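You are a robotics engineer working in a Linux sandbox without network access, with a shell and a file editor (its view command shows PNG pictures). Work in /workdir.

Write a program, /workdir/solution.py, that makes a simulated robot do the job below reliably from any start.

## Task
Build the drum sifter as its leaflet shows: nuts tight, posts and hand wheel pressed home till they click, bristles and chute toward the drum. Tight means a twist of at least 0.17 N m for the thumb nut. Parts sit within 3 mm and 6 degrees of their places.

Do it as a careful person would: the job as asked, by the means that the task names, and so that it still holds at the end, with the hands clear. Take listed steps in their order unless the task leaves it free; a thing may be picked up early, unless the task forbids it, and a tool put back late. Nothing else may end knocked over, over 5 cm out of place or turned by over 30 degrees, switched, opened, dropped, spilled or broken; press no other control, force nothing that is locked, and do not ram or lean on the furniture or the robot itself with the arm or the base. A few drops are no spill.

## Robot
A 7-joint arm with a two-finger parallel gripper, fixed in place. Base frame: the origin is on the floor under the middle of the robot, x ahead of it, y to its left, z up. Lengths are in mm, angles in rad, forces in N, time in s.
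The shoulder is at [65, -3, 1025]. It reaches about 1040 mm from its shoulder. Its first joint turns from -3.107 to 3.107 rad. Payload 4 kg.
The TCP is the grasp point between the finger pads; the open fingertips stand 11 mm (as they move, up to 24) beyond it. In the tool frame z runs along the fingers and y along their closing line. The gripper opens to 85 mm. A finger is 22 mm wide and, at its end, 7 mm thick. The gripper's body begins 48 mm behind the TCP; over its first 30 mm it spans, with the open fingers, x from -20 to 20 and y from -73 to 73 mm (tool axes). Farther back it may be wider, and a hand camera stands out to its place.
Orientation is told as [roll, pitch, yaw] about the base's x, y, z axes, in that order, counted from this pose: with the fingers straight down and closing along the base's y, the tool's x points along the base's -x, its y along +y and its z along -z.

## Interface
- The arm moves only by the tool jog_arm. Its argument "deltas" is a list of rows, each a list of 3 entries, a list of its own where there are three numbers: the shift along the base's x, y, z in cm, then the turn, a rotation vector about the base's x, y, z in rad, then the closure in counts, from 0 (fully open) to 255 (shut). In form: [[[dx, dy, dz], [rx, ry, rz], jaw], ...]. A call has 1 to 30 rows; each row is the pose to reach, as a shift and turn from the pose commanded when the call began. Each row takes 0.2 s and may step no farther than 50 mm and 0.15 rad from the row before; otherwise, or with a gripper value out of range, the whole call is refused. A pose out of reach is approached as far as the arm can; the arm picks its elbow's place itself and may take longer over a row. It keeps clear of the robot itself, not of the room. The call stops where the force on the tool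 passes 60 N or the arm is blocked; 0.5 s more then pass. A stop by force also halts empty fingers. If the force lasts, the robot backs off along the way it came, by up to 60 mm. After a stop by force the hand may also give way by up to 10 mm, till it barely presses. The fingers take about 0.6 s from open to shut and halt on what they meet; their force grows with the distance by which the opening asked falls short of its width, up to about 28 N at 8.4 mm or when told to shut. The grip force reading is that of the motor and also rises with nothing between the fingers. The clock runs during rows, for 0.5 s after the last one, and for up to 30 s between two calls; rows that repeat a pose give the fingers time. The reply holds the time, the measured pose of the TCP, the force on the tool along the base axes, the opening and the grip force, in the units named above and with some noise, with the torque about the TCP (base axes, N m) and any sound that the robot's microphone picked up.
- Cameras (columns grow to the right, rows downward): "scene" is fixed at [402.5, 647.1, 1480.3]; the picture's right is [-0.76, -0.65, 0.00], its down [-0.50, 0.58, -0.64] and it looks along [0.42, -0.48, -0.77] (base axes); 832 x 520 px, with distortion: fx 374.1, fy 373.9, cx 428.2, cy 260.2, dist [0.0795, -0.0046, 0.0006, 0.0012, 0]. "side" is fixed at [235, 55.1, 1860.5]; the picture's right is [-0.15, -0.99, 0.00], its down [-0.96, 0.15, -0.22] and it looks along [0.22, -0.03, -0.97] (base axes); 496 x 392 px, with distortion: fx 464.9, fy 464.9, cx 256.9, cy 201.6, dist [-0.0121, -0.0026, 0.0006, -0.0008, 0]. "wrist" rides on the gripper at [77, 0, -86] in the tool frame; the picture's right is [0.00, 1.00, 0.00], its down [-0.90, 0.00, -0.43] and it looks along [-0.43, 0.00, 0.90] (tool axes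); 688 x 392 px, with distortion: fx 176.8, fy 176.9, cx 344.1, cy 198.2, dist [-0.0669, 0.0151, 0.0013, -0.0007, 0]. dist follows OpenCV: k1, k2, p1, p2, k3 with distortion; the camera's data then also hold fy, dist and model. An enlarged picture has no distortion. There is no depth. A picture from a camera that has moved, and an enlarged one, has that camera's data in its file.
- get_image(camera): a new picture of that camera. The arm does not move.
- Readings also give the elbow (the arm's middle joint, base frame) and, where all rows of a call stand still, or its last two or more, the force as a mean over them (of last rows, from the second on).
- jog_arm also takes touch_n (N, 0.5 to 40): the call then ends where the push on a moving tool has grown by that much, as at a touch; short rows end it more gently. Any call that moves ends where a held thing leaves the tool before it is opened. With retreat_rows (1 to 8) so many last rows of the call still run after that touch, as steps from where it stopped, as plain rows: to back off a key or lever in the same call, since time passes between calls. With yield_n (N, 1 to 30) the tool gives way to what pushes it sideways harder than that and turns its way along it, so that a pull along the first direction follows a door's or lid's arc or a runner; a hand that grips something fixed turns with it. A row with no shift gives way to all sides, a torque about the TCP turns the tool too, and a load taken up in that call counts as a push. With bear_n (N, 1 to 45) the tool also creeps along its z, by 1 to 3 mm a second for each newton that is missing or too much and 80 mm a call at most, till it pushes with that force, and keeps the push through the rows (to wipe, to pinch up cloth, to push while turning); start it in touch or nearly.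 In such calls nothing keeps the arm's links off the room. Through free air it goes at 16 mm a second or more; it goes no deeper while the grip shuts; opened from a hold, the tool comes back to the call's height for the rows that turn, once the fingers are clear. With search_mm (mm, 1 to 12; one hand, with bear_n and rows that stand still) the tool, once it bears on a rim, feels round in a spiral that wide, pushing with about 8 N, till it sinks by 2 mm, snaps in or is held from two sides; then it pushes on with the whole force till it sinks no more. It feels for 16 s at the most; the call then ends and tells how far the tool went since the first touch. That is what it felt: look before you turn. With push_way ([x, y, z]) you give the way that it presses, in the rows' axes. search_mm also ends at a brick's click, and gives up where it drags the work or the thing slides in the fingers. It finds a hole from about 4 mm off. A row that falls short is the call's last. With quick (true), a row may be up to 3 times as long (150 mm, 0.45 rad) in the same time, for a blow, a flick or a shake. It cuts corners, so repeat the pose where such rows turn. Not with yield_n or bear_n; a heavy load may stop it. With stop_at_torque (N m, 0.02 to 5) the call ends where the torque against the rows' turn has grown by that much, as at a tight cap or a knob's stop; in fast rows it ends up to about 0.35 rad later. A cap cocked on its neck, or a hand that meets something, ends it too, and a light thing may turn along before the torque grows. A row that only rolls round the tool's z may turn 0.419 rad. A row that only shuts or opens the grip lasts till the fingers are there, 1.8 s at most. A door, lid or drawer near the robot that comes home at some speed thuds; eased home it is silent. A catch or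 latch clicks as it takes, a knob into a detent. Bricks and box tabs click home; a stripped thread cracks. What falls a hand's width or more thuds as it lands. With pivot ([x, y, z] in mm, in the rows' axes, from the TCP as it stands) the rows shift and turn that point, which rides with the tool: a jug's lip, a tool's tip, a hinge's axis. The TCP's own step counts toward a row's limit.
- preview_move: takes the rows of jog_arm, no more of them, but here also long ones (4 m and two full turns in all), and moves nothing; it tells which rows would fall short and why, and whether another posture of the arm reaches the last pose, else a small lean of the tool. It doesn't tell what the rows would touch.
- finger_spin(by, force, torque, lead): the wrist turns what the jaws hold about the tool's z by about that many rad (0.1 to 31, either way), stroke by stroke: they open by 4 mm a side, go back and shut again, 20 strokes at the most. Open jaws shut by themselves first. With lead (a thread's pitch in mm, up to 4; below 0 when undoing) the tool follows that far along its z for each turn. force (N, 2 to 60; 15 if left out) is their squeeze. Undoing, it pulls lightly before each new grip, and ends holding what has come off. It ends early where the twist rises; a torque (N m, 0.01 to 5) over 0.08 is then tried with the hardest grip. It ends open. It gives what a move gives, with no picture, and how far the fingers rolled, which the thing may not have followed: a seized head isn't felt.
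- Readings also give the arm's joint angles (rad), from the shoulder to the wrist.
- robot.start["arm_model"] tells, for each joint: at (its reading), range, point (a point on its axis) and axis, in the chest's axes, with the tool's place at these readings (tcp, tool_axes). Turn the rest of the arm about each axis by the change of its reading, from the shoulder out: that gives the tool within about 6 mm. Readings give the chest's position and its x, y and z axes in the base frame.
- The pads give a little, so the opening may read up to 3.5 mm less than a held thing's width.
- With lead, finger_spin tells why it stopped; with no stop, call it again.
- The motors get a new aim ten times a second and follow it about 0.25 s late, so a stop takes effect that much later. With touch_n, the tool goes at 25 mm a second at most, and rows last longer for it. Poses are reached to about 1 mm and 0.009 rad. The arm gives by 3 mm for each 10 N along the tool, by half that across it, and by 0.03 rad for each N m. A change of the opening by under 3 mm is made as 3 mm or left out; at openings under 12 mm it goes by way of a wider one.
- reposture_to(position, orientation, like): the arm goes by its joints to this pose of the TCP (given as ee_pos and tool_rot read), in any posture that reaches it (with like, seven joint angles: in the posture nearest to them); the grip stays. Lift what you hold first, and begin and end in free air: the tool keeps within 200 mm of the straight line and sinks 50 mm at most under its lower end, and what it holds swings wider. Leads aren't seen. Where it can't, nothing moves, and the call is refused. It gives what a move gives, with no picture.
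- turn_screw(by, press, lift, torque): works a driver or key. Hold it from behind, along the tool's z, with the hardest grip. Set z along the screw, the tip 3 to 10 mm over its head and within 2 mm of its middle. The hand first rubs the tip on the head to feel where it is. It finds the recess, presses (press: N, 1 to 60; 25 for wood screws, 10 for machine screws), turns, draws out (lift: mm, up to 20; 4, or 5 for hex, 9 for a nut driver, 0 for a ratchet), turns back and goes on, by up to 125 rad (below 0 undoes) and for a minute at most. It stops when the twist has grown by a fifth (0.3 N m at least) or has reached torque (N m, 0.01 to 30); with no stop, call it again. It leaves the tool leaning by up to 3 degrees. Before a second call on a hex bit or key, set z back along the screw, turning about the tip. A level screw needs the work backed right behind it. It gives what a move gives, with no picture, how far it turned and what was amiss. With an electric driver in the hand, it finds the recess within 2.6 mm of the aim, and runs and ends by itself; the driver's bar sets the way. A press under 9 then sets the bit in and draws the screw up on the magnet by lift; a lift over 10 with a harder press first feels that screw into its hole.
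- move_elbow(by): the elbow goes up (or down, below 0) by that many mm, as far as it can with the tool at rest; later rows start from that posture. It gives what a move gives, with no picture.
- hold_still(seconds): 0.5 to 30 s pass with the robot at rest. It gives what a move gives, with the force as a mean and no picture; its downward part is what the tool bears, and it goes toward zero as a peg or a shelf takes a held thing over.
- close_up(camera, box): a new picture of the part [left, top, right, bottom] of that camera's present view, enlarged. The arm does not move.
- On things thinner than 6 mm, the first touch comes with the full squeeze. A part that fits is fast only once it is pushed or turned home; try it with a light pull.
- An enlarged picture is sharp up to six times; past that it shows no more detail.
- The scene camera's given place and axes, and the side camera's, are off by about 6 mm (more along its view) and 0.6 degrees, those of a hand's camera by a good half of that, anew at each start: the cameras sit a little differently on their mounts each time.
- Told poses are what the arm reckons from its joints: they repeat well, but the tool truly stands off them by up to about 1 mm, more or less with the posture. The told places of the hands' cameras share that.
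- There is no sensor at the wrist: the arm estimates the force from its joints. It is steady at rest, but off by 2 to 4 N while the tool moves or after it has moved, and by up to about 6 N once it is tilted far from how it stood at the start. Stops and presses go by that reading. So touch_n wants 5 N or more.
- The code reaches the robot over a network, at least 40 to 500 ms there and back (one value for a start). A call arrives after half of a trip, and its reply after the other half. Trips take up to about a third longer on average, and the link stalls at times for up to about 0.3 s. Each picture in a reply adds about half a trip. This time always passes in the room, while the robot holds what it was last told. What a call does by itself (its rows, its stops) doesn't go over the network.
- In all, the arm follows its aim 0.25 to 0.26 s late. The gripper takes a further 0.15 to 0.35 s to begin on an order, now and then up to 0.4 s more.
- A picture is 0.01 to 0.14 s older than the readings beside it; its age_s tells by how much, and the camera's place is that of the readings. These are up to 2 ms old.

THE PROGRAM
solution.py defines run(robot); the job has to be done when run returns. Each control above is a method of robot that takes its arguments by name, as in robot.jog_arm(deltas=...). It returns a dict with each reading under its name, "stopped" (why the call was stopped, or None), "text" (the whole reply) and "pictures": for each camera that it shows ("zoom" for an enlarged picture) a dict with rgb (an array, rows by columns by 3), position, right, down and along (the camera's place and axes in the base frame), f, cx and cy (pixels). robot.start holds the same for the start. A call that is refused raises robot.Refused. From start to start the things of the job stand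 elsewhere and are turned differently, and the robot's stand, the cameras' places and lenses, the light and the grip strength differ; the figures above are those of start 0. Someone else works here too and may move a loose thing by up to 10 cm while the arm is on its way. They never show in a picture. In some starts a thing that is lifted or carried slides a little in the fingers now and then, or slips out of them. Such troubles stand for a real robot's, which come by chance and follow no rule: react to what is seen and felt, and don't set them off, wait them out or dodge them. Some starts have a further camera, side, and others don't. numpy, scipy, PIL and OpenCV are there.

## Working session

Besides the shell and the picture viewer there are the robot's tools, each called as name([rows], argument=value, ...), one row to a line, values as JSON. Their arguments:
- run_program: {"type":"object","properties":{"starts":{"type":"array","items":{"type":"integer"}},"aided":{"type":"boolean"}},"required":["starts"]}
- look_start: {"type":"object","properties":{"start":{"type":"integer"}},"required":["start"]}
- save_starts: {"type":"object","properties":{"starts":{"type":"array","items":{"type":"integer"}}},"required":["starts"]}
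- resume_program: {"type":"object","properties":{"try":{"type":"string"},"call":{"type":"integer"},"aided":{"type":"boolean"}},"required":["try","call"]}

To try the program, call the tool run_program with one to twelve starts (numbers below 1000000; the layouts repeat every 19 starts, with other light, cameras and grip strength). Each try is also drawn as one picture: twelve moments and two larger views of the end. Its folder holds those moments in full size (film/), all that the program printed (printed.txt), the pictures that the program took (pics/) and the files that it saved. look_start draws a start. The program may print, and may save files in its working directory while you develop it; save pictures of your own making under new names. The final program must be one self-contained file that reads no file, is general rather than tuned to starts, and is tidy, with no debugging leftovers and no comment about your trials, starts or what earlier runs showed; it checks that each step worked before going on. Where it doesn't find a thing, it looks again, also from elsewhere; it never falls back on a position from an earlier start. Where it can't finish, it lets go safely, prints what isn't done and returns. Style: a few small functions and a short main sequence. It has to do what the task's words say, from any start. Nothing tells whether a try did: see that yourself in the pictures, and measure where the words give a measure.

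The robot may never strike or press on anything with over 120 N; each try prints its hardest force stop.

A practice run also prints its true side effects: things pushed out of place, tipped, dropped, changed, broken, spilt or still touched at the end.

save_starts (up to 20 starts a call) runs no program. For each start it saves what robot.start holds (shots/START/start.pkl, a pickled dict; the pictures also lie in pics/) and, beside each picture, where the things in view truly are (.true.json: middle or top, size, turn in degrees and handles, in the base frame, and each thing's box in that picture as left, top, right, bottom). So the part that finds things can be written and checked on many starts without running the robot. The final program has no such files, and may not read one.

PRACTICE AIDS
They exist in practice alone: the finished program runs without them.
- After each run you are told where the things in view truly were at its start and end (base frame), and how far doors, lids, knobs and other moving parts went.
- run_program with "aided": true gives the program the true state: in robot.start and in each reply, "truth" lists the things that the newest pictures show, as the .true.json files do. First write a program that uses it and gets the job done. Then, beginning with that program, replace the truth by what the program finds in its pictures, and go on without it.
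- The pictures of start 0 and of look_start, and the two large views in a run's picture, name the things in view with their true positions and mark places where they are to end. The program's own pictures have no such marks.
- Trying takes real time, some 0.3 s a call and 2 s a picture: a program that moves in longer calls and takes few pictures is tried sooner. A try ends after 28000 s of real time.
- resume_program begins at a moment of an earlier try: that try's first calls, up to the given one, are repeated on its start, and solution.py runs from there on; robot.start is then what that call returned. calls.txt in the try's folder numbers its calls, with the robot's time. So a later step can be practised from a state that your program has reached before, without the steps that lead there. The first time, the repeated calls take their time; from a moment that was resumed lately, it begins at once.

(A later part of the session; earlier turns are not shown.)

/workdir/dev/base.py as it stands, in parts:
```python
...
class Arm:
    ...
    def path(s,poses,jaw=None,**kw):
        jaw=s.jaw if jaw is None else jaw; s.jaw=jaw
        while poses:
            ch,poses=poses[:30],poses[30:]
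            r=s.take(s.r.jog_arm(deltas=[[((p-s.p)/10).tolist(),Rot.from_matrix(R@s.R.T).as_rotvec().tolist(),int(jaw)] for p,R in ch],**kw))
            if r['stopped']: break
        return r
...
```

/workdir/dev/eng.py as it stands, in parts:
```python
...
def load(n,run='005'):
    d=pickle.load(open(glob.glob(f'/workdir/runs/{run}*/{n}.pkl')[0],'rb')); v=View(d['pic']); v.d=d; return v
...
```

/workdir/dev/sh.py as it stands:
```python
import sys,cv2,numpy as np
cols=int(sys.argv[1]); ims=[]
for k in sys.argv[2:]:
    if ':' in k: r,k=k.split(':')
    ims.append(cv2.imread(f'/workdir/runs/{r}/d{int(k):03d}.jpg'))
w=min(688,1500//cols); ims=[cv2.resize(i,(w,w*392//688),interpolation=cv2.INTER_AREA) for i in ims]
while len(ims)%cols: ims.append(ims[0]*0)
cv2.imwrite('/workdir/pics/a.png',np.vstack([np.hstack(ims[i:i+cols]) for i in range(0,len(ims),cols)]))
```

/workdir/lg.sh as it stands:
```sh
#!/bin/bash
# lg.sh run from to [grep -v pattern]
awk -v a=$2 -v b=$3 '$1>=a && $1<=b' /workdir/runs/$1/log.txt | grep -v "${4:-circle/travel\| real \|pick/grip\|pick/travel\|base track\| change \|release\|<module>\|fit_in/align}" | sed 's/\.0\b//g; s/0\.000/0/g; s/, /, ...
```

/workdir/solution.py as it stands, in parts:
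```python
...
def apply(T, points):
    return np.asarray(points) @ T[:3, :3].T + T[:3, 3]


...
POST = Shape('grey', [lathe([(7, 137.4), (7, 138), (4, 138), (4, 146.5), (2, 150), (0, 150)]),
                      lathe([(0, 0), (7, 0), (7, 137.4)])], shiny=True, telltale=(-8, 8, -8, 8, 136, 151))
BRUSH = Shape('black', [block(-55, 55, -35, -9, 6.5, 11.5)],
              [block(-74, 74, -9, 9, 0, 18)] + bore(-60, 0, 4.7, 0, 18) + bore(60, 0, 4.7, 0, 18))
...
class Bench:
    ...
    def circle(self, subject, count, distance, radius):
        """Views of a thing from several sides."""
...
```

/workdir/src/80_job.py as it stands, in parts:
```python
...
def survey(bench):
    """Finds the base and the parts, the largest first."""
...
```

View /workdir/runs/028_start111/film.png

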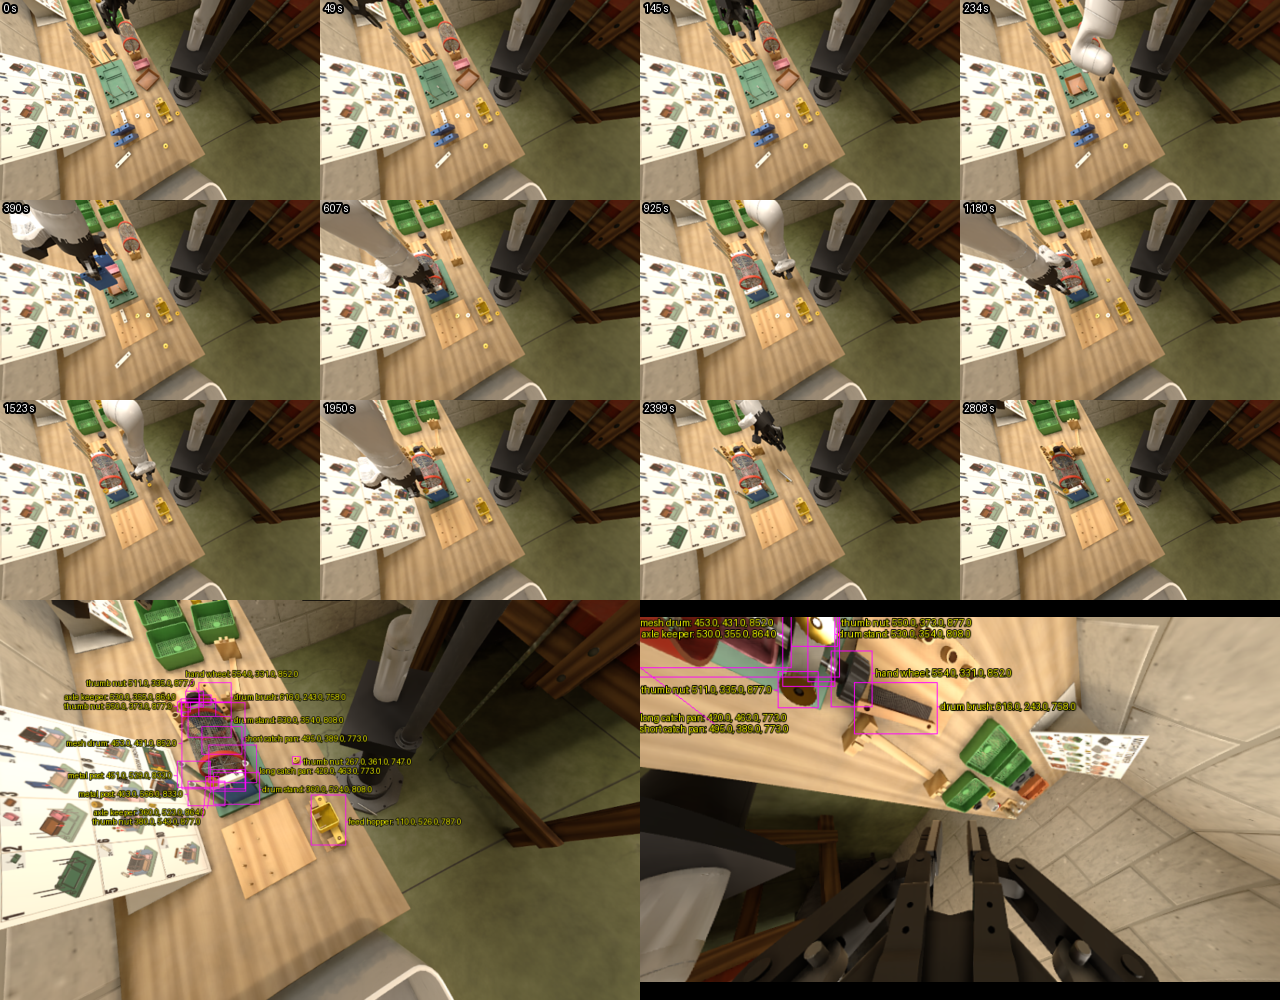

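```bash
cd /workdir && ./lg.sh 028_start111 2140 2420 "circle/travel\| real \|base track\|release/\|pick/grip\|straighten\| change" 170 | grep -v "_dropping/travel" | head -90
```

```text
 2142 found post 115 [0.53,0.01] <756.8 284.9 749.4 | -0.088 -0.077 -1.901> moved [6.2,43.2,-0.6] pics [197,198]
 2150 found post 115 [0.45,0.5] <756.9 286.5 749.1 | -0.089 -0.065 -1.909> moved [0.6,0.9,-0.3] pics [199,200]
 2150 offset post 389 -9.03 0.0938
 2150 plan 4.62 skew 0 w 14 gc 0 lean [9.9,15] q [[0.1,1.4,-0.6,0.3],[-0.1,0.8,0.2,1.3]]
 2156 found post hover [0.75] <757 285.8 749.6 | -0.083 -0.080 -2.168> moved [0.1,-0.7,0.5] pics [201]
 2159   . handle/pick [756.7,292.1,888.1] F [0.9,0.6,2.2] w 25.5 q [-0.1,-0,1.5,0.6] 
 2160   . handle/pick [760.1,295.5,864.2] F [-1.4,1.4,2.3] w 25.5 q [-0.1,-0,1.4,0.6] 
 2163   . handle [755.1,292.9,898.7] F [-0.7,2.1,0.4] w 14 q [-0.1,-0,1.5,0.6] 
 2163 goal 2.76
 2163 path 23 h [46,44,44,58,60,56,44,44,46,46,62,62] xy [[324,115],[219,124],[-60,68]]
 2163 DROP post 1/27 at [323.9,114.6] h 45.8
 2166   . travel/cut [755.2,293,900.4] F [-0.8,1.6,0.8] w 35.6 q [-0.1,-0,1.5,0.6] 
 2167   . cut/grip [755.2,293,900.3] F [-0.7,1.7,0.7] w 0 q [-0.1,-0,1.5,0.6] 
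 2167 LOST post <752.6 283.9 740.4 | -0.083 -0.079 -2.169>
 2170   . handle/release [750.5,288.4,949.5] F [-0.5,0.4,0.5] w 20.7 q [-0.1,-0,1.7,0.6] 
 2176 found post 115 [0.26,0.02] <777.4 308.3 756.7 | -0.063 0.032 -1.485> moved [27.1,19.4,16.5] pics [202,203]
 2189 found post 260 [0.42,0.02] <769.6 293.6 758.9 | 0.126 0.204 2.874> moved [22.6,12.6,17.8] pics [204,205,206]
 2198 found post 115 [0.44,0.57] <759.4 287 762 | 0.220 0.285 2.854> moved [-4.8,-3.2,1.8] pics [207,208]
 2198 offset post 395 1.95 0.249
 2198 plan 52 skew 0 w 14 gc 4 lean [18.9,30] q [[-0.2,1.2,0.2,0.6],[-0.3,0.4,0.4,1.6]]
 2198 plan 19.1 skew 0 w 14 gc 0 lean [16.6,15.1] q [[-0,1.2,-0.1,0.6],[-0.4,0.6,1.6,2]]
 2206 found post hover [0.69] <759.9 286.6 762.3 | -0.125 0.218 0.515> moved [0.5,-0.4,0.3] pics [209]
 2209   . handle/pick [771.3,303,897] F [-1.4,1,1.2] w 26 q [-0.1,0.1,1.2,0.1] 
 2211   . handle/pick [778,305.2,872.7] F [-0.7,0.2,0.6] w 26 q [-0.1,0.1,1.2,0.1] 
 2214   . handle [778,304.9,908.2] F [-1,1,0.2] w 13.7 q [-0.1,0.1,1.3,0.1] 
 2214 goal 17.1
 2214 path 26 h [56,67,86,86,78,56,35,60,62,60,35,35,43] xy [[331,134],[219,-117],[-71,-181]]
 2222 hold 0 0.69/0.63 <-0.5 1.1 -2.1 | 0.007 -0.042 0.002> pic 210
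 2224   . park/present [274.7,362.8,869.5] F [-0.7,1.9,0.1] w 13.7 q [0.2,0.3,0.6,-1.5] 
 2227   . park/advance [275,363.2,851.5] F [-1.1,0.4,2] w 13.7 q [0.2,0.3,0.6,-1.5] stopped in row 14 TOUCH
 2227 short 4.58
 2230   . handle/release [265.8,362.7,900.1] F [-0.3,1.3,1.3] w 20.4 q [0.2,0.3,0.7,-1.5] 
 2238 found post 115 [0.66,0.05] <235.9 414.3 745.9 | 2.100 -0.242 2.100> moved [42.1,34.9,-69.7] pics [211,212]
 2248 found post 115 [0.67,0.71] <235.2 413.8 747.5 | 2.101 -0.241 2.101> moved [-0.6,-0.4,1.5] pics [213,214]
 2248 offset post 194 -85.3 1.57
 2248 plan 1.02e+03 skew 0 w 14 gc 0 lean [75.5,15] q [[0.8,1.9,0.3,0.8],[-0.1,0.8,0.2,1.3]]
 2248 plan 69.9 skew 0 w 14 gc 14 lean [15,60.1] q [[0.3,0.8,-2.3,1.7],[-1,1.2,-0.3,1.9]]
 2258 found post hover [0.47] <236.5 414.8 747 | 0.180 1.563 -0.180> moved [1.3,0.9,-0.5] pics [215]
 2262   . handle/pick [307,398.1,793.8] F [-1.9,-1.3,1] w 26.3 q [-0.7,0.4,0.9,1.7] 
 2264   . handle/pick [300.3,399.4,769.3] F [-1.9,-1.8,1.8] w 26.3 q [-0.7,0.4,0.8,1.7] 
 2267   . handle [300.8,399.5,804.5] F [-1.2,-0.8,-0.6] w 13.7 q [-0.7,0.4,0.9,1.7] 
 2267 goal 34.5
 2269 path 16 h [111,122,142,134,97,59,60,54] xy [[-67,-125],[-133,-126],[-71,-181]]
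 2274 hold 0 0.54/0.51 <1.2 0.4 0.3 | -0.001 -0 0.002> pic 216
 2276   . park/present [244,366.4,832.5] F [0.1,1.3,2] w 13.7 q [0.4,0.7,1,0.6] 
 2280   . park/advance [243.9,366.9,813] F [1.9,2.7,2.9] w 13.7 q [0.4,0.7,1,0.6] stopped in row 16 TOUCH
 2280 short 3.17
 2283   . handle/release [218.4,373.4,847.8] F [1.1,3.7,3.2] w 20.7 q [0.4,0.7,1.1,0.6] 
 2294 found post 115 [0.47,0.02] <223.5 372.1 768.9 | 1.524 1.067 1.010> moved [27.9,-7.8,-58.3] pics [217,218]
 2302 found post 115 [0.47,0.53] <223 372 770.1 | 1.513 1.080 0.995> moved [-0.1,-0.3,-0.6] pics [219,220]
 2302 offset post 235 -75.8 1.75
 2302 plan 1.02e+03 skew 0 w 14 gc 0 lean [87.6,15] q [[0.9,1.9,-0.1,1],[-0.1,0.8,0.2,1.3]]
 2302 plan 47.7 skew 0 w 14 gc 10 lean [44.2,45.1] q [[0.8,1,-0,1.8],[-0.7,1.2,2.6,1.7]]
 2312 found post hover [0.75] <222.7 372.1 770.7 | 0.514 1.670 0.054> moved [-0.3,-0.1,0.6] pics [221]
 2315   . handle/pick [325.3,329.8,792.1] F [-2.6,-3.3,1.9] w 25.5 q [0.3,-1,1.2,0.1] 
 2317   . handle/pick [311.6,340.9,774] F [-2.2,-2.9,2.9] w 25.5 q [0.3,-1,1.2,0.2] 
 2320   . handle [312.1,340.9,810.1] F [-3.1,-3.1,0.9] w 14 q [0.3,-1,1.2,0.1] 
 2320 goal 24.8
 2320 path 21 h [44,72,86,106,117,107,103,90,79,70,43] xy [[-45,-167],[134,-149],[-71,-181]]
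 2326 hold 0 0.67/0.61 <-1.1 0.7 0.4 | 0.003 -0.003 0.007> pic 222
 2328   . park/present [253.9,370.1,857.5] F [1.6,2.4,0.9] w 14 q [1.1,-0.1,1,-1.7] 
 2332   . park/advance [253.6,370,837] F [-0.1,2.5,2] w 14 q [1.1,-0.2,0.9,-1.7] stopped in row 17 TOUCH
 2332 short 3.06
 2335   . handle/release [234.7,381.4,878.6] F [1.1,2.7,1.9] w 20.7 q [1.1,-0.1,1.1,-1.7] 
 2346 found post 115 [0.52,0.05] <229.1 387.2 770.4 | 2.056 -1.060 1.926> moved [24.1,-14.7,-56.9] pics [223,224]
 2355 found post 115 [0.59,0.56] <228.9 387.3 772.1 | -1.447 1.633 -1.752> moved [-0.2,0.2,1.4] pics [225,226]
 2355 offset post 242 -74.2 1.75
 2355 plan 1.02e+03 skew 0 w 14 gc 0 lean [85.7,15] q [[0.9,1.8,0.5,1.2],[-0.1,0.8,0.2,1.3]]
 2355 plan 40.9 skew 0 w 14 gc 12 lean [41.8,45.1] q [[0.6,1.2,-2.4,1.6],[-0.7,1.1,-0.5,1.7]]
 2367 found post hover [0.63] <230.3 387.6 771.4 | 0.339 1.753 -0.558> moved [1.4,0.3,-0.7] pics [227]
 2370   . handle/pick [307.9,346.1,794.8] F [-1.5,-2.1,3.5] w 25.5 q [-1,0.3,1.1,1.6] 
 2372   . handle/pick [292.7,351.1,775.7] F [-1.1,-1.6,3.8] w 25.5 q [-0.9,0.3,1,1.6] 
 2375   . handle [293.7,351.3,810.8] F [-3.3,-1,1.3] w 14 q [-1,0.2,1.1,1.6] 
 2375 goal 22.8
 2377 path 17 h [36,47,40,34,44,35,36,44,43] xy [[-43,-172],[31,-182],[-71,-181]]
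 2383 hold 0 0.51/0.49 <0.2 1.1 0.4 | -0.002 0 0.002> pic 228
 2385   . park/present [249.6,369.8,835.1] F [0.3,2.5,1.9] w 14 q [0.3,0.5,1.1,0.7] 
 2389   . park/advance [250.6,369.4,815.5] F [1.2,2.3,2.5] w 14 q [0.3,0.5,1,0.7] stopped in row 17 TOUCH
 2389 short 3.89
 2392   . handle/release [231.3,380.8,857.4] F [0.7,2.7,1.9] w 20.7 q [0.3,0.5,1.1,0.7] 
 2399 found post 115 [0.43,0.02] <237.9 375.6 790.7 | 2.244 -0.396 1.570> moved [33.4,-19.4,-47.4] pics [229,230]
 2407 found post 115 [0.53,0.37] <232.8 374.2 770.7 | 2.106 -0.277 1.688> moved [-1.9,-0.7,-9.6] pics [231,232]
 2407 offset post 242 -74.8 1.74
 2407 plan 1.02e+03 skew 0 w 14 gc 0 lean [87.2,15] q [[0.9,1.8,-0.2,1.2],[-0.1,0.8,0.2,1.3]]
 2407 plan 42.4 skew 0 w 14 gc 4 lean [25,60.1] q [[0.6,0.8,-2.6,1.8],[-0.8,1.4,-0.5,1.7]]
 2415 found post hover [0.55] <233.1 373.7 769.8 | 0.453 1.692 -0.300> moved [0.4,-0.4,-1] pics [233]
 2418   . handle/pick [346,314.3,791.4] F [-2.7,-1,2.6] w 25.5 q [-0.1,-0.5,0.8,2.5] 
 2420   . handle/pick [336.8,319.8,769.5] F [-1.6,-1.4,2.2] w 25.5 q [-0.1,-0.5,0.8,2.5] 
```

```bash
cd /workdir && ./lg.sh 028_start111 1758 2140 "circle/travel\| real \|base track\|release/\|pick/grip\|straighten\| change\| hold \| goal \|click\|fit_in/align" 170 | grep -v "_dropping/travel" | head -70; python3 - <<'E'
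import pickle,numpy as np
s=pickle.load(open('/workdir/runs/028_start111/survey.pkl','rb'))
for n,T in s['parts'][-7:]: print(n,T[:3,3].round())
E
```

```text
 1758   . handle/release [549.9,373.9,949.6] F [-1.2,0.5,1.4] w 29.7 q [-0.1,0.1,1.4,-0.6] 
 1758 ==== PART wheel <141 0 112 | 0 1.571 0>
 1765 found wheel 66.2 [0.55,0.59] <709 128.1 740.1 | 0 0 2.851> moved [1.5,-0.1,-1.2] pics [150,151]
 1765 offset wheel 104 252 1.57
 1765 plan 18 skew 0 w 48 gc 0 lean [30,61.1] q [[-0.8,0.6,1.6,1.5],[0.9,1.7,0.6,0.8]]
 1771 found wheel hover [0.75] <708.8 128.3 740.5 | -0 0 -0.553> moved [-0.2,0.3,0.5] pics [152]
 1774   . handle/pick [692.4,137.7,789.3] F [-0.2,2,2] w 59.6 q [0.4,0.3,0.5,-1.2] 
 1776   . handle/pick [702.9,131.8,767.8] F [-0.2,1.9,2] w 59.6 q [0.4,0.3,0.4,-1.2] 
 1779   . handle [704,132.4,804] F [0.6,1.9,1.4] w 47.9 q [0.4,0.3,0.5,-1.2] 
 1779 path 19 h [44,43,45,45,38,29,56,57,91,103] xy [[405,-31],[264,-174],[184,0]]
 1779 DROP wheel 8/23 at [289.3,-170.9] h 44.6
 1783   . travel/cut [531.4,113.5,816.4] F [-0.8,0.1,1.2] w 70 q [0.2,-0,1,-1.1] 
 1785   . cut/grip [531.5,113.6,816.2] F [-0.8,0.1,1.3] w 0 q [0.2,-0,1,-1.1] 
 1785 LOST wheel <523.3 116.5 744.6 | 0.068 0.530 -0.864>
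 1788   . handle/release [533.7,117.2,866] F [-1.2,-0.1,2] w 55.2 q [0.2,-0,1.1,-1.1] 
 1795 found wheel 66.2 [0.55,0.05] <544.1 118 740.5 | -0 0 1.247> moved [15.6,4.9,-2.4] pics [153,154]
 1795 offset wheel 185 143 1.57
 1795 plan 12.2 skew 0 w 48 gc 0 lean [30,61.1] q [[-0.8,0.8,2.3,1.7],[0.9,1.7,0.6,0.8]]
 1803 found wheel hover [0.77] <543.9 118.6 740.7 | 0 0 2.031> moved [-0.3,0.6,0.2] pics [155]
 1806   . handle/pick [535,135.4,792.8] F [-0.1,1.3,8] w 60.5 q [0.5,0.3,0.7,-1.9] 
 1807   . handle/pick [534.4,136.3,792.2] F [0.1,1.4,1.6] w 59.9 q [0.5,0.3,0.7,-1.9] stopped in row 2 TOUCH
 1810   . pick/release [527.4,149.5,837.7] F [0.2,0.9,0.6] w 60.5 q [0.5,0.3,0.8,-1.9] 
 1819 found wheel 66.2 [0.57,0.58] <543.8 118.5 741 | 0 -0 2.063> moved [-0.1,-0,0.3] pics [156,157]
 1819 offset wheel 185 142 1.57
 1819 plan 18.1 skew 0 w 48 gc 0 lean [30,60] q [[1,0.6,0.9,1.9],[0.8,1.9,-2.2,0.6]]
 1828 found wheel hover [0.63] <543.7 117.2 741.4 | 0 -0 1.272> moved [-0.1,-1.3,0.3] pics [158]
 1831   . handle/pick [538.5,99.5,790.2] F [-1.8,1.2,1.8] w 60.5 q [-0.2,-0.8,0.5,-1] 
 1833   . handle/pick [541.8,110.5,768.5] F [-2.6,0.8,2.2] w 60.5 q [-0.2,-0.8,0.5,-1] 
 1836   . handle [541.7,110.4,804.2] F [-2.1,0.3,0.8] w 47.9 q [-0.2,-0.8,0.6,-1.1] 
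 1836 path 35 h [37,37,52,52,52,39,37,36,35,38,35,35,34,59,59,62,75,103] xy [[297,-157],[207,-152],[185,0]]
 1853   . lay/advance [577.1,305.9,858.2] F [-3,-3.7,2.4] w 47.9 q [-1.1,0.2,1.8,1.9] stopped in row 10 TOUCH
 1853 short 18.5
 1860   . lay/feel [565.1,319.5,861.7] F [-1.8,-1.9,3.5] w 47.9 q [-1.1,0.2,1.7,1.9] went: [-12,13.8,3.6] heard: snap stopped in row 3: it sank and bears again,or is held
 1861   . lay/advance [564.8,319.4,861.7] F [1.8,-5.2,3.5] w 47.9 q [-1.1,0.2,1.7,1.9] 
 1861 short 0.226
 1864   . handle/release [579.4,304.7,897.1] F [-2.5,-1.6,3.5] w 55.2 q [-1.1,0.2,1.8,1.8] 
 1864 ==== PART post <-120 60 18 | 0 0 0>
 1876 found post 115 [0.46,0.01] <696.5 335.4 748.7 | -0.074 0.081 0.240> moved [55.5,-13.6,-1.5] pics [163,164]
 1884 found post 115 [0.6,0.65] <696.8 335.5 749.2 | -0.074 0.077 0.240> moved [-0,0.1,0.5] pics [165,166]
 1884 offset post 372 -9.01 0.106
 1884 plan 5.96 skew 0 w 14 gc 4 lean [9.6,15] q [[-0,1.3,0,0.7],[-0.1,0.9,0.3,1.2]]
 1893 found post hover [0.65] <695.9 334.6 749.4 | -0.064 0.087 0.503> moved [-0.9,-0.8,0.2] pics [167]
 1896   . handle/pick [696.2,341.5,903.4] F [-1.1,0.1,3] w 26 q [0.1,-0,1.3,0] 
 1898   . handle/pick [699.9,342.5,878.7] F [-0.3,1.2,1.3] w 26 q [0.1,-0,1.3,0] 
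 1900   . handle [699.6,342.7,914.1] F [-0.3,0.2,1.2] w 14 q [0.1,-0,1.3,0] 
 1900 path 16 h [64,64,46,62,62,46,62,62] xy [[248,110],[41,103],[-120,60]]
 1914   . lay/advance [397.8,562,903.8] F [-1,1.3,3] w 14 q [0,0.1,1,-0.3] stopped in row 9 TOUCH
 1914 short 16.8
 1931   . lay/feel [398.6,563.8,903] F [-0.6,-0.1,8.9] w 14 q [0,0.1,0.9,-0.3] went: [0.2,1.7,-0.9]
 1932   . lay/advance [400.2,564.8,902.6] F [-2.2,0.1,2.2] w 14 q [0,0.1,0.9,-0.3] stopped in row 5 TOUCH
 1932 short 15.6
 1950   . lay/feel [401.1,565.4,901.4] F [-0.6,0,8.6] w 14 q [0,0.1,0.9,-0.3] went: [0.4,0.4,-1.2]
 1951   . lay/advance [401.8,566.4,901.3] F [-0.8,-0.1,1.6] w 14 q [0,0.1,0.9,-0.3] stopped in row 5 TOUCH
 1951 short 14.3
 1953   . handle/fit_in [398.1,562,915.2] F [-0.6,0.4,-0.3] w 14 q [0,0.1,1,-0.3] 
 1953 path 20 h [63,63,46,46,34,34,34,35,35,43] xy [[-120,60],[-243,-24],[-74,-181]]
 1961   . fit_in/present [268.3,366.5,883.7] F [-1.1,-1.3,0.5] w 14 q [-0,0.1,0.7,-0.3] 
 1961 path 18 h [43,43,28,28,28,34,46,46,68] xy [[-74,-181],[-259,-51],[-120,60]]
 1976   . lay/advance [396.3,560.4,886.5] F [-0.5,0.5,1.7] w 13.7 q [0,0.1,0.7,-0.4] stopped in row 16 TOUCH
 1976 short 5.13
 1988   . handle/release [388.3,552.7,919.6] F [-1.4,-0.2,1.3] w 20.7 q [0,0.1,0.8,-0.4] 
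 1988 ==== PART post <-120 -60 18 | 0 0 0>
 1997 found post 115 [0.5,0.02] <718 316.5 749.7 | -0.047 -0.089 -2.262> moved [36.5,2.7,-0] pics [177,178]
 2005 found post 115 [0.47,0.53] <716.6 317.1 749.1 | -0.066 -0.076 -2.280> moved [-0.1,0.4,-0.6] pics [179,180]
 2005 offset post 428 -8.92 0.0803
 2005 plan 3.31 skew 0 w 14 gc 2 lean [14.1,15] q [[-0.2,1.2,0.5,0.7],[-0.1,0.6,0.4,1.7]]
 2011 found post hover [0.73] <715.4 317 749.6 | -0.076 0.025 0.076> moved [-1.1,-0.2,0.5] pics [181]
 2014   . handle/pick [709,327.4,894.5] F [-1.4,0.5,1.3] w 25.5 q [0.2,0,1.2,-0.4] 
 2016   . handle/pick [715.4,325.8,872.6] F [0.2,1.2,1.4] w 25.5 q [0.2,0,1.2,-0.4] 
 2019   . handle [714.9,326.4,907.8] F [-1.5,1.9,0.5] w 14 q [0.2,0,1.3,-0.4] 
wheel [707. 128. 741.]
post [646. 355. 750.]
post [682. 320. 749.]
post [752. 249. 750.]
post [717. 284. 749.]
brush [596. 210. 750.]
hopper [111. 525. 787.]
```

```bash
cd /workdir && python3 dev/sh.py 4 028_start111:150 028_start111:151 028_start111:152 028_start111:153 028_start111:155 028_start111:156 028_start111:158 028_start111:159 028_start111:160 028_start111:161 028_start111:162 028_start111:163; ./lg.sh 028_start111 1836 1853 "xxx" 200
```

```text
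 1836   . handle [541.7,110.4,804.2] F [-2.1,0.3,0.8] w 47.9 q [-0.2,-0.8,0.6,-1.1] 
 1836 goal 12.3
 1836 path 35 h [37,37,52,52,52,39,37,36,35,38,35,35,34,59,59,62,75,103] xy [[297,-157],[207,-152],[185,0]]
 1844   . _dropping/travel [559.8,191.6,830.4] F [-2.9,-1.2,2.9] w 47.9 q [-1,0.1,1.5,1.4] 
 1846   . _dropping/travel [585.5,296.9,873.3] F [-3.3,-3,3.1] w 47.9 q [-1.1,0.2,1.9,1.9] 
 1846 found base track [0.43] <447.3 437.4 739.7 | -0.001 0 -0.780> moved [1.9,-0.6,-0.1] pics [159]
 1846 hold 0 0.53/0.51 <-0.9 1.3 -1.9 | 0.012 0.012 -0.006> pic 160
 1846 change <0 0.5 0.4 | -0.006 -0.012 0.004>
 1849   . fit_in/align [587.1,297.4,857.9] F [-2.2,-2.2,3.3] w 47.9 q [-1.1,0.2,1.9,1.9] 
 1849 found base track [0.46] <447.2 437.3 739.8 | -0.001 0 -0.781> moved [-0.2,-0,0] pics [161]
 1849 hold 0 0.57/0.52 <0.2 0.2 -0 | 0.004 -0 -0.002> pic 162
 1849 change <0 -0.6 -0 | -0.005 -0 0.003>
 1850   . fit_in/align [586.1,297.5,859.1] F [-2.3,-1.5,3.1] w 47.9 q [-1.1,0.2,1.9,1.9] 
 1853   . lay/advance [577.1,305.9,858.2] F [-3,-3.7,2.4] w 47.9 q [-1.1,0.2,1.8,1.9] stopped in row 10 TOUCH
 1853 short 18.5
```

View /workdir/pics/a.png

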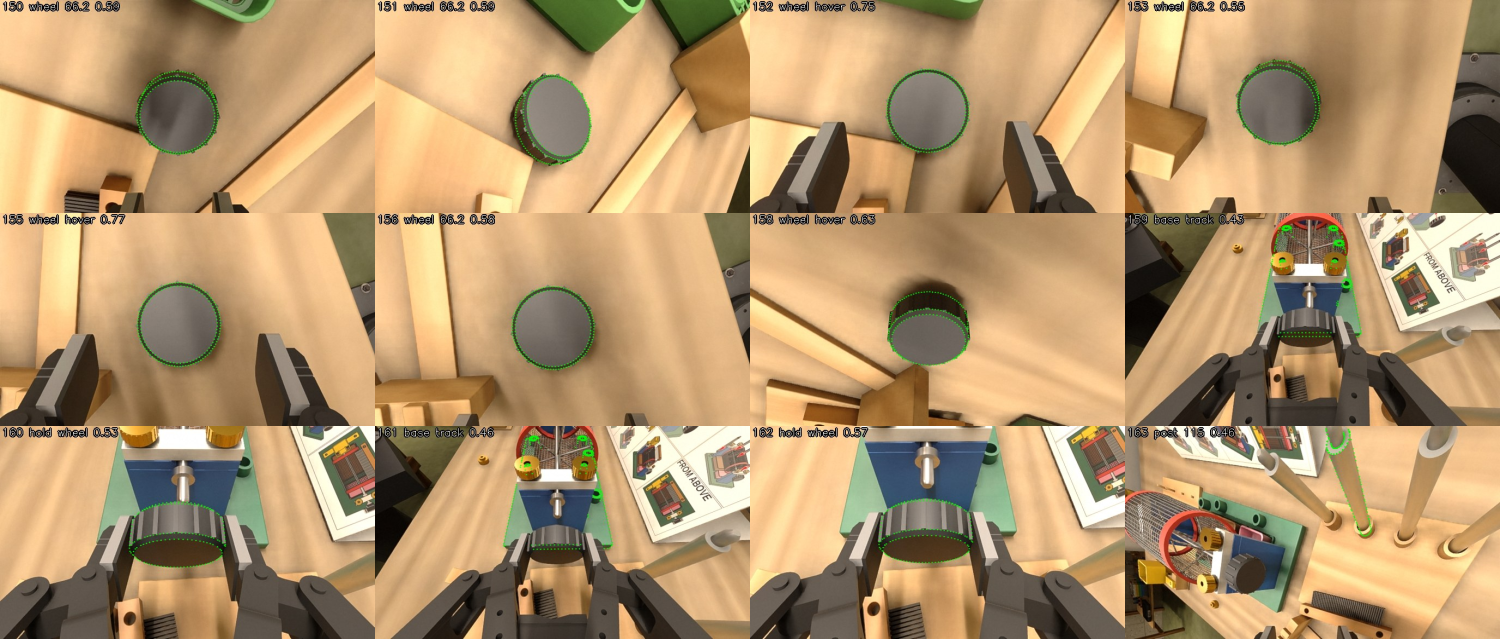

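```bash
cd /workdir && cat > /tmp/t2.py <<'E'
import sys,pickle; sys.path.insert(0,'/workdir')
from solution import *
run='028_start111'; s=pickle.load(open(f'runs/{run}/survey.pkl','rb')); ims=[]
for k in [150,152,153,155,159,163]:
    v=pickle.load(open(f'runs/{run}/v{k:03d}.pkl','rb'))['views'][0]; im=np.ascontiguousarray(v['rgb'][:,:,::-1])
    for n,T in s['parts']:
        if n in('post','brush'):
            P=apply(inv(v['camera'])@T,(POST if n=='post' else BRUSH).edge); P=P[P[:,2]>10]
            for u in P[:,:2]/P[:,2:]*v['f']+v['middle']: cv2.circle(im,tuple(u.round().astype(int).clip(-999,9999)),1,(0,0,255),-1)
    cv2.putText(im,str(k),(3,20),0,.8,(255,255,255),2); ims.append(cv2.resize(im,(520,296)))
cv2.imwrite('pics/a.png',np.vstack([np.hstack(ims[:3]),np.hstack(ims[3:])]))
E
python3 /tmp/t2.py
```

```text
(no output)
```

View /workdir/pics/a.png

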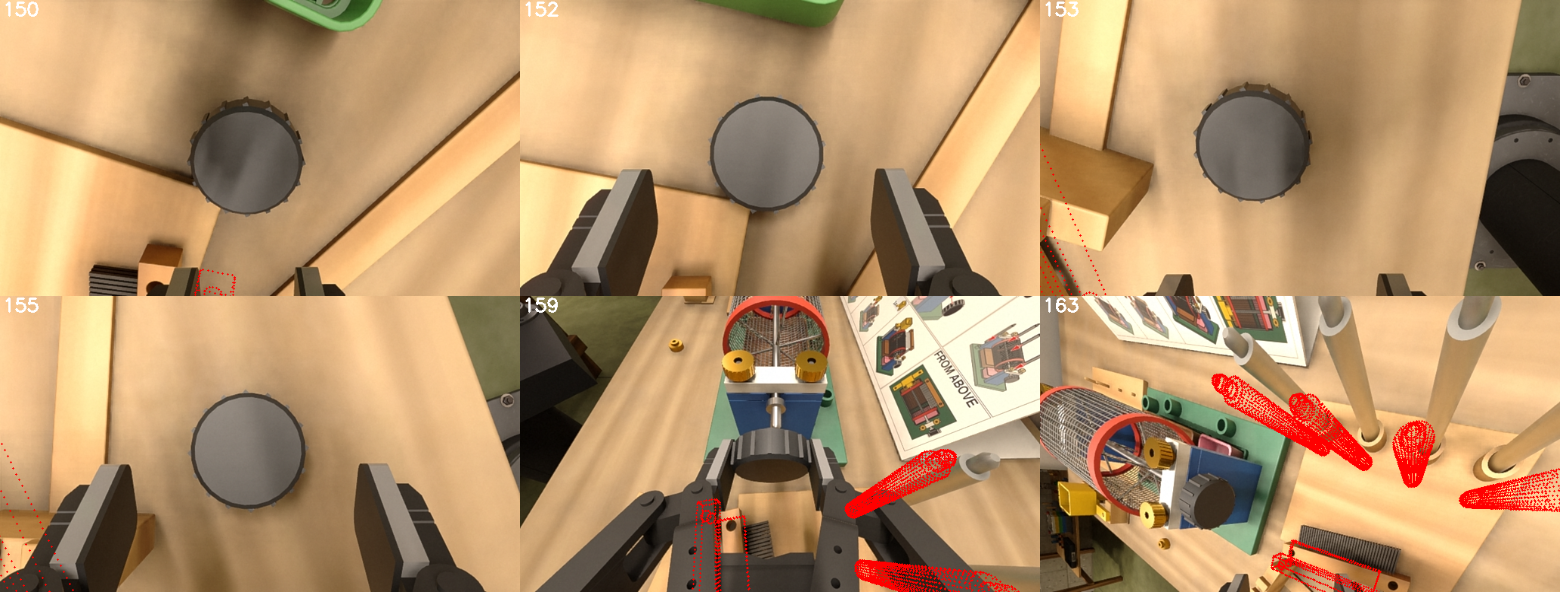

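```bash
cd /workdir && cat > /tmp/t2.py <<'E'
import sys,pickle,glob; sys.path.insert(0,'/workdir')
from solution import *
run='028_start111'; s=pickle.load(open(f'runs/{run}/survey.pkl','rb')); ims=[]
B=[T for n,T in s['parts'] if n=='brush'][0]
for f in sorted(glob.glob(f'runs/{run}/v*.pkl')):
  k=int(f[-7:-4])
  if k>150: break
  for j,v in enumerate(pickle.load(open(f,'rb'))['views']):
    im=np.ascontiguousarray(v['rgb'][:,:,::-1]); cnt=0
    for n,T in s['parts']:
        if n in('post','brush'):
            P=apply(inv(v['camera'])@T,(POST if n=='post' else BRUSH).edge); P=P[P[:,2]>10]; U=P[:,:2]/P[:,2:]*v['f']+v['middle']
            cnt+=((U>0)&(U<im.shape[1::-1])).all(1).sum()*(n=='brush')
            for u in U[::3]: cv2.circle(im,tuple(u.round().astype(int).clip(-999,9999)),1,(0,0,255),-1)
    cv2.putText(im,str(k+j),(3,30),0,1.2,(255,255,255),3)
    if cnt>120: ims.append(cv2.resize(im,(390,222)))
print(len(ims)); ims=ims[-16:]; ims+=[ims[0]*0]*(-len(ims)%4)
cv2.imwrite('pics/a.png',np.vstack([np.hstack(ims[i:i+4]) for i in range(0,len(ims),4)]))
E
python3 /tmp/t2.py
```

```text
38
```

View /workdir/pics/a.png

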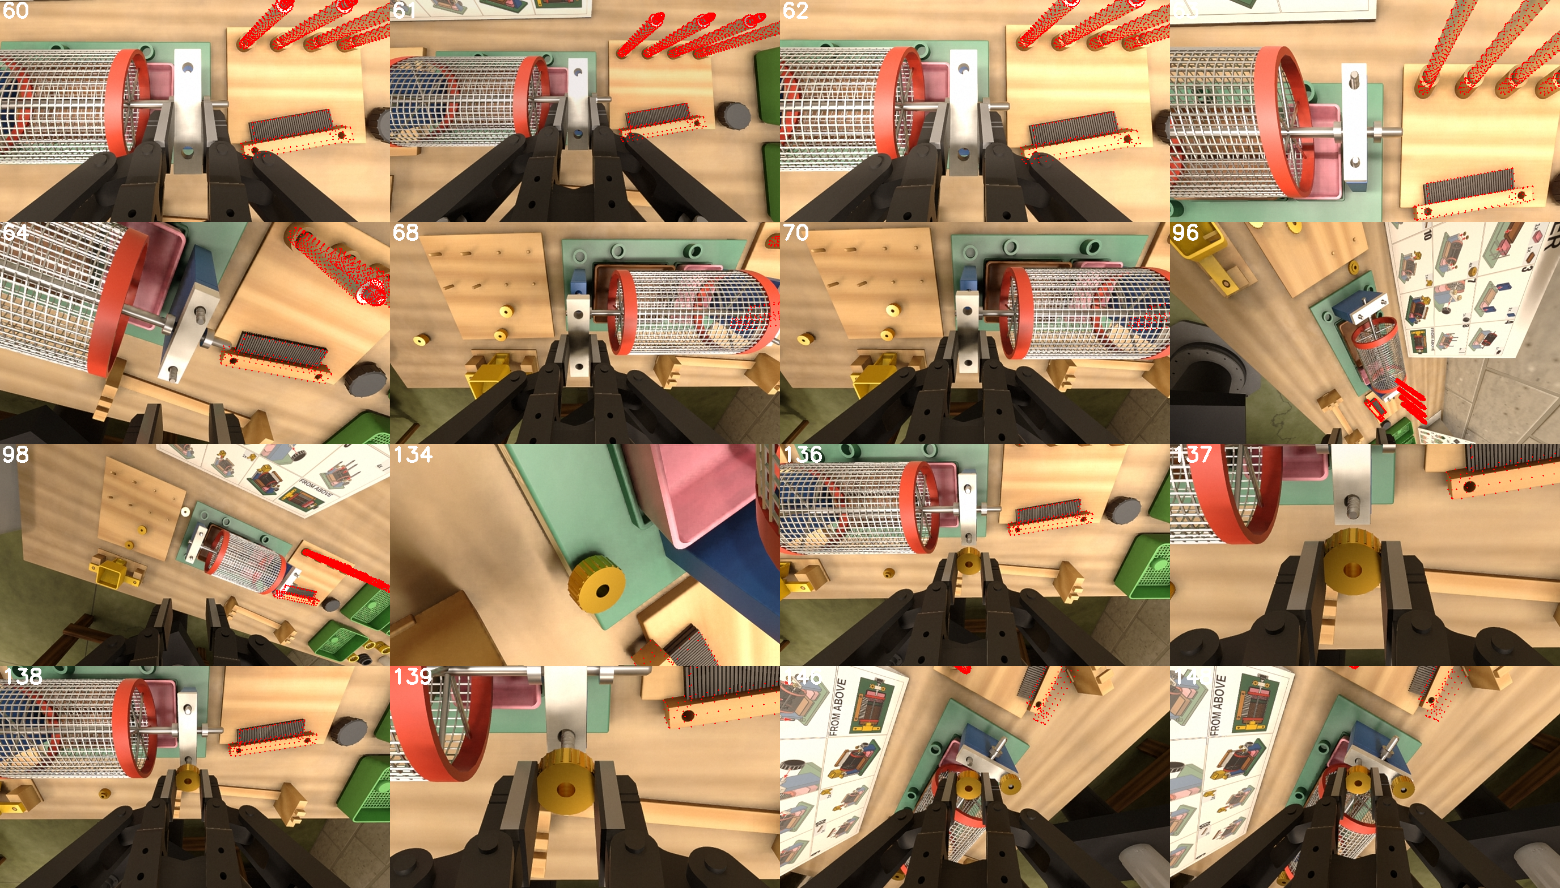

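```bash
cd /workdir && awk '/pic 139/{f=1} f{print} /pics \[146/{exit}' runs/028_start111/log.txt | sed 's/\.0\b//g; s/0\.000/0/g; s/, /,/g' | cut -c1-210;  python3 dev/sh.py 3 028_start111:140 028_start111:141 028_start111:142 028_start111:143 028_start111:144 028_start111:145
```

```text
 1303 hold 0 0.50/0.46 <0.2 0.1 -0.1 | -0 0 0> pic 139
 1303 change <-0.4 -1.1 0.8 | 0.001 -0.001 0.002>
 1305   . fit_in/align [510.9,336.3,926.6] F [-0.3,0.1,1.4] w 21.3 q [0,-0,1.2,0.2] 
 1308   . lay/advance [511.4,335.3,910] F [1.2,-2.3,2.3] w 21.3 q [0,-0,1.2,0.2] stopped in row 10 TOUCH
 1308 short 6.12
 1369   . fit_in/screw [511.3,334.9,907.4] F [-1.4,0.3,1.1] w 32.5 q [0.7,-0.5,1.2,-3] fingers rolled: 16.057 strokes: 6
 1370   . screw/grip [511.3,334.9,907.4] F [-1.5,0.3,1.1] w 32.5 q [0.7,-0.5,1.2,-3] 
 1371   . screw/raise_elbow [511.3,335,907.6] F [-1.1,1.4,1.3] w 32.5 q [0.5,-0.4,1.2,-3.1] out of reach,approached as far as the arm can: row 1
 1373   . fit_in/screw [511.1,334.6,899.5] F [-1.9,-0.3,1.7] w 32.5 q [0.7,-0.5,1.2,-3] 
 1444   . fit_in/screw [511,334.9,896.6] F [-1.4,1.4,0.6] w 32.5 q [0.7,-0.5,1.2,-3] fingers rolled: 15.708 strokes: 6
 1445   . screw/grip [511,334.9,896.5] F [-1.5,1.5,0.7] w 32.5 q [0.7,-0.5,1.2,-3] 
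 1446   . screw/raise_elbow [511.1,334.8,896.5] F [-1.9,0.8,1] w 32.5 q [0.5,-0.4,1.2,-3.1] out of reach,approached as far as the arm can: row 1
 1447   . fit_in/screw [510.6,335.4,900] F [-1.3,1.2,1.1] w 32.5 q [0.6,-0.4,1.2,-3] 
 1487   . fit_in/screw [511,334.9,899.3] F [-0.3,-0.4,2.4] w 32.5 q [0.4,-0.3,1.2,-2.3] fingers rolled: 5.847 strokes: 4 stopped: the twist at the wrist rose to the torque asked for
 1488   . release/grip [511,334.9,899.3] F [-0.3,-0.5,2.3] w 29.7 q [0.4,-0.3,1.2,-2.3] 
 1489   . handle/release [510.8,334.7,949.3] F [-0.8,1,0.6] w 29.7 q [0.4,-0.3,1.3,-2.3] 
 1489 ==== PART nut <120 27 130 | 0 0 0>
 1489 real 1471 cpu 211 MB 934
 1491   . straighten/raise_elbow [511,334.7,949.4] F [-1.1,-0.1,1.1] w 29.7 q [0.3,-0.2,1.3,-2.4] out of reach,approached as far as the arm can: row 1
 1496   . _dropping/travel [215.6,603.1,853.5] F [-1,-0.4,2.3] w 29.7 q [-0.1,0.1,1.2,-1.7] 
 1503   . _dropping/travel [230.2,597.7,855] F [0,2.4,1.5] w 29.7 q [-0.6,0.8,1.4,1] 
 1504   . _dropping/travel [230.3,597.7,855] F [0,2.4,1.4] w 29.7 q [-0.6,0.8,1.4,1] 
 1504 found nut 53.8 [0.53,0.56] <234.5 596.1 749.8 | -0 0 -2.204> moved [0.2,0.6,0.1] pics [140,141]
 1504 offset nut 386 -120 0
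 1504 plan 5.66 skew 0 w 23 gc 0 lean [0,0] q [[0,1,-1.2,1.1],[0,1.3,1.7,1]]
 1507   . pick/grip [230.1,597.3,855.5] F [0.1,1.8,2.7] w 35.6 q [-0.6,0.8,1.4,1] 
 1509   . straighten/raise_elbow [229.3,597.3,855.2] F [-0.5,1.3,1] w 35.6 q [-0.1,0.3,1.3,1.2] out of reach,approached as far as the arm can: row 1
 1511   . _dropping/travel [235.4,596.4,864.7] F [-2,1.3,0.2] w 35.6 q [-0.1,0.1,1.2,1.2] 
 1511 found nut hover [0.59] <234.8 596.1 750.3 | 0 0 -0.674> moved [0.4,-0.1,0.5] pics [142]
 1514   . handle/pick [234.5,595.8,803.9] F [-1.4,0.1,1.9] w 35.6 q [-0.1,0.1,1.1,1.1] 
 1516   . handle/pick [234.7,596.1,779.1] F [-0.8,0.2,2.7] w 35.6 q [-0.1,0.1,1,1.1] 
 1517   . pick/grip [234.7,596.1,780.3] F [-0.8,-0.2,3.4] w 22.7 q [-0.1,0.1,1,1.1] 
 1519   . handle [234.6,596.5,815] F [-1.6,0.5,0] w 22.7 q [-0.1,0.1,1.1,1.1] 
 1519 goal 0.112
 1519 path 32 h [45,45,45,45,45,45,45,45,78,78,62,45,56,110,148,170] xy [[-261,-37],[56,-137],[120,27]]
 1519 DROP nut 11/36 at [-91.6,-171.1] h 45.3
 1523   . travel/cut [260.3,381.7,814.9] F [-1,1.2,1.3] w 44.8 q [-0.2,0.1,0.7,1.2] 
 1525   . cut/grip [260.3,381.8,815.1] F [-0.9,1.3,1.4] w 0 q [-0.2,0.1,0.7,1.2] 
 1525 LOST nut <260.6 381.8 739.8 | 0.005 -0.006 -0.733>
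 1526   . release/grip [260.3,381.8,815.1] F [-0.9,1.3,1.4] w 30 q [-0.2,0.1,0.7,1.2] 
 1528   . handle/release [259.8,381.7,865.2] F [-1.6,-0.6,1.5] w 30 q [-0.2,0.1,0.8,1.2] 
 1530   . _dropping/travel [275.1,367.8,843.3] F [-1.1,0.2,2.5] w 30 q [-0.1,0.1,0.7,1.2] 
 1534   . _dropping/travel [339.7,288.1,814.6] F [-1.4,-0.7,2.1] w 30 q [-0.2,-0.2,1.2,1.4] 
 1534 found nut 53.8 [0.61,0.07] <244.5 392.4 739.4 | 0 -0 -0.043> moved [-16,10.6,-0.4] pics [143,144]
 1534 offset nut 306 -130 0
 1534 plan 1.33 skew 0 w 23 gc 0 lean [0,0] q [[-0,0.5,1.4,1.9],[0,1.3,1.7,1]]
 1536   . pick/grip [339.7,288.1,814.8] F [-1.4,-0.7,2] w 34.7 q [-0.2,-0.2,1.2,1.4] 
 1542   . _dropping/travel [244.3,392.2,853.5] F [-1.4,1.2,0.9] w 34.7 q [0.6,-0.4,0.8,-1] 
 1542 found nut hover [0.74] <242.8 391.6 739.8 | -0 -0 2.842> moved [-1.8,-0.8,0.4] pics [145]
 1546   . handle/pick [242.7,391.1,793.4] F [-1.2,1,1.2] w 34.7 q [0.5,-0.5,0.7,-1] 
 1547   . handle/pick [242.6,392,769.3] F [-1,0.1,0.9] w 34.7 q [0.5,-0.5,0.6,-1] 
 1548   . pick/grip [242.6,392,769.3] F [-1.2,0.2,0.9] w 21.3 q [0.5,-0.5,0.6,-1] 
 1550   . handle [242.3,392,804.8] F [-2,1.2,1.3] w 21.3 q [0.5,-0.5,0.7,-1] 
 1550 goal 0.0385
 1551   . straighten/raise_elbow [242.8,392.3,804.7] F [-2.1,0.3,1.2] w 21.3 q [0.4,-0.3,0.7,-1.1] out of reach,approached as far as the arm can: row 1
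 1551 path 26 h [43,43,43,35,62,62,62,51,56,56,111,144,170] xy [[-111,-176],[187,-123],[120,27]]
 1559   . _dropping/travel [549.7,373,936.7] F [-1.2,0.5,1.5] w 21.3 q [0.4,-0.3,1.4,-0.7] 
 1559 found base track [0.59] <445.7 438.1 740.2 | 0.001 0.001 -0.787> moved [0,-0.4,0.4] pics [146]
```

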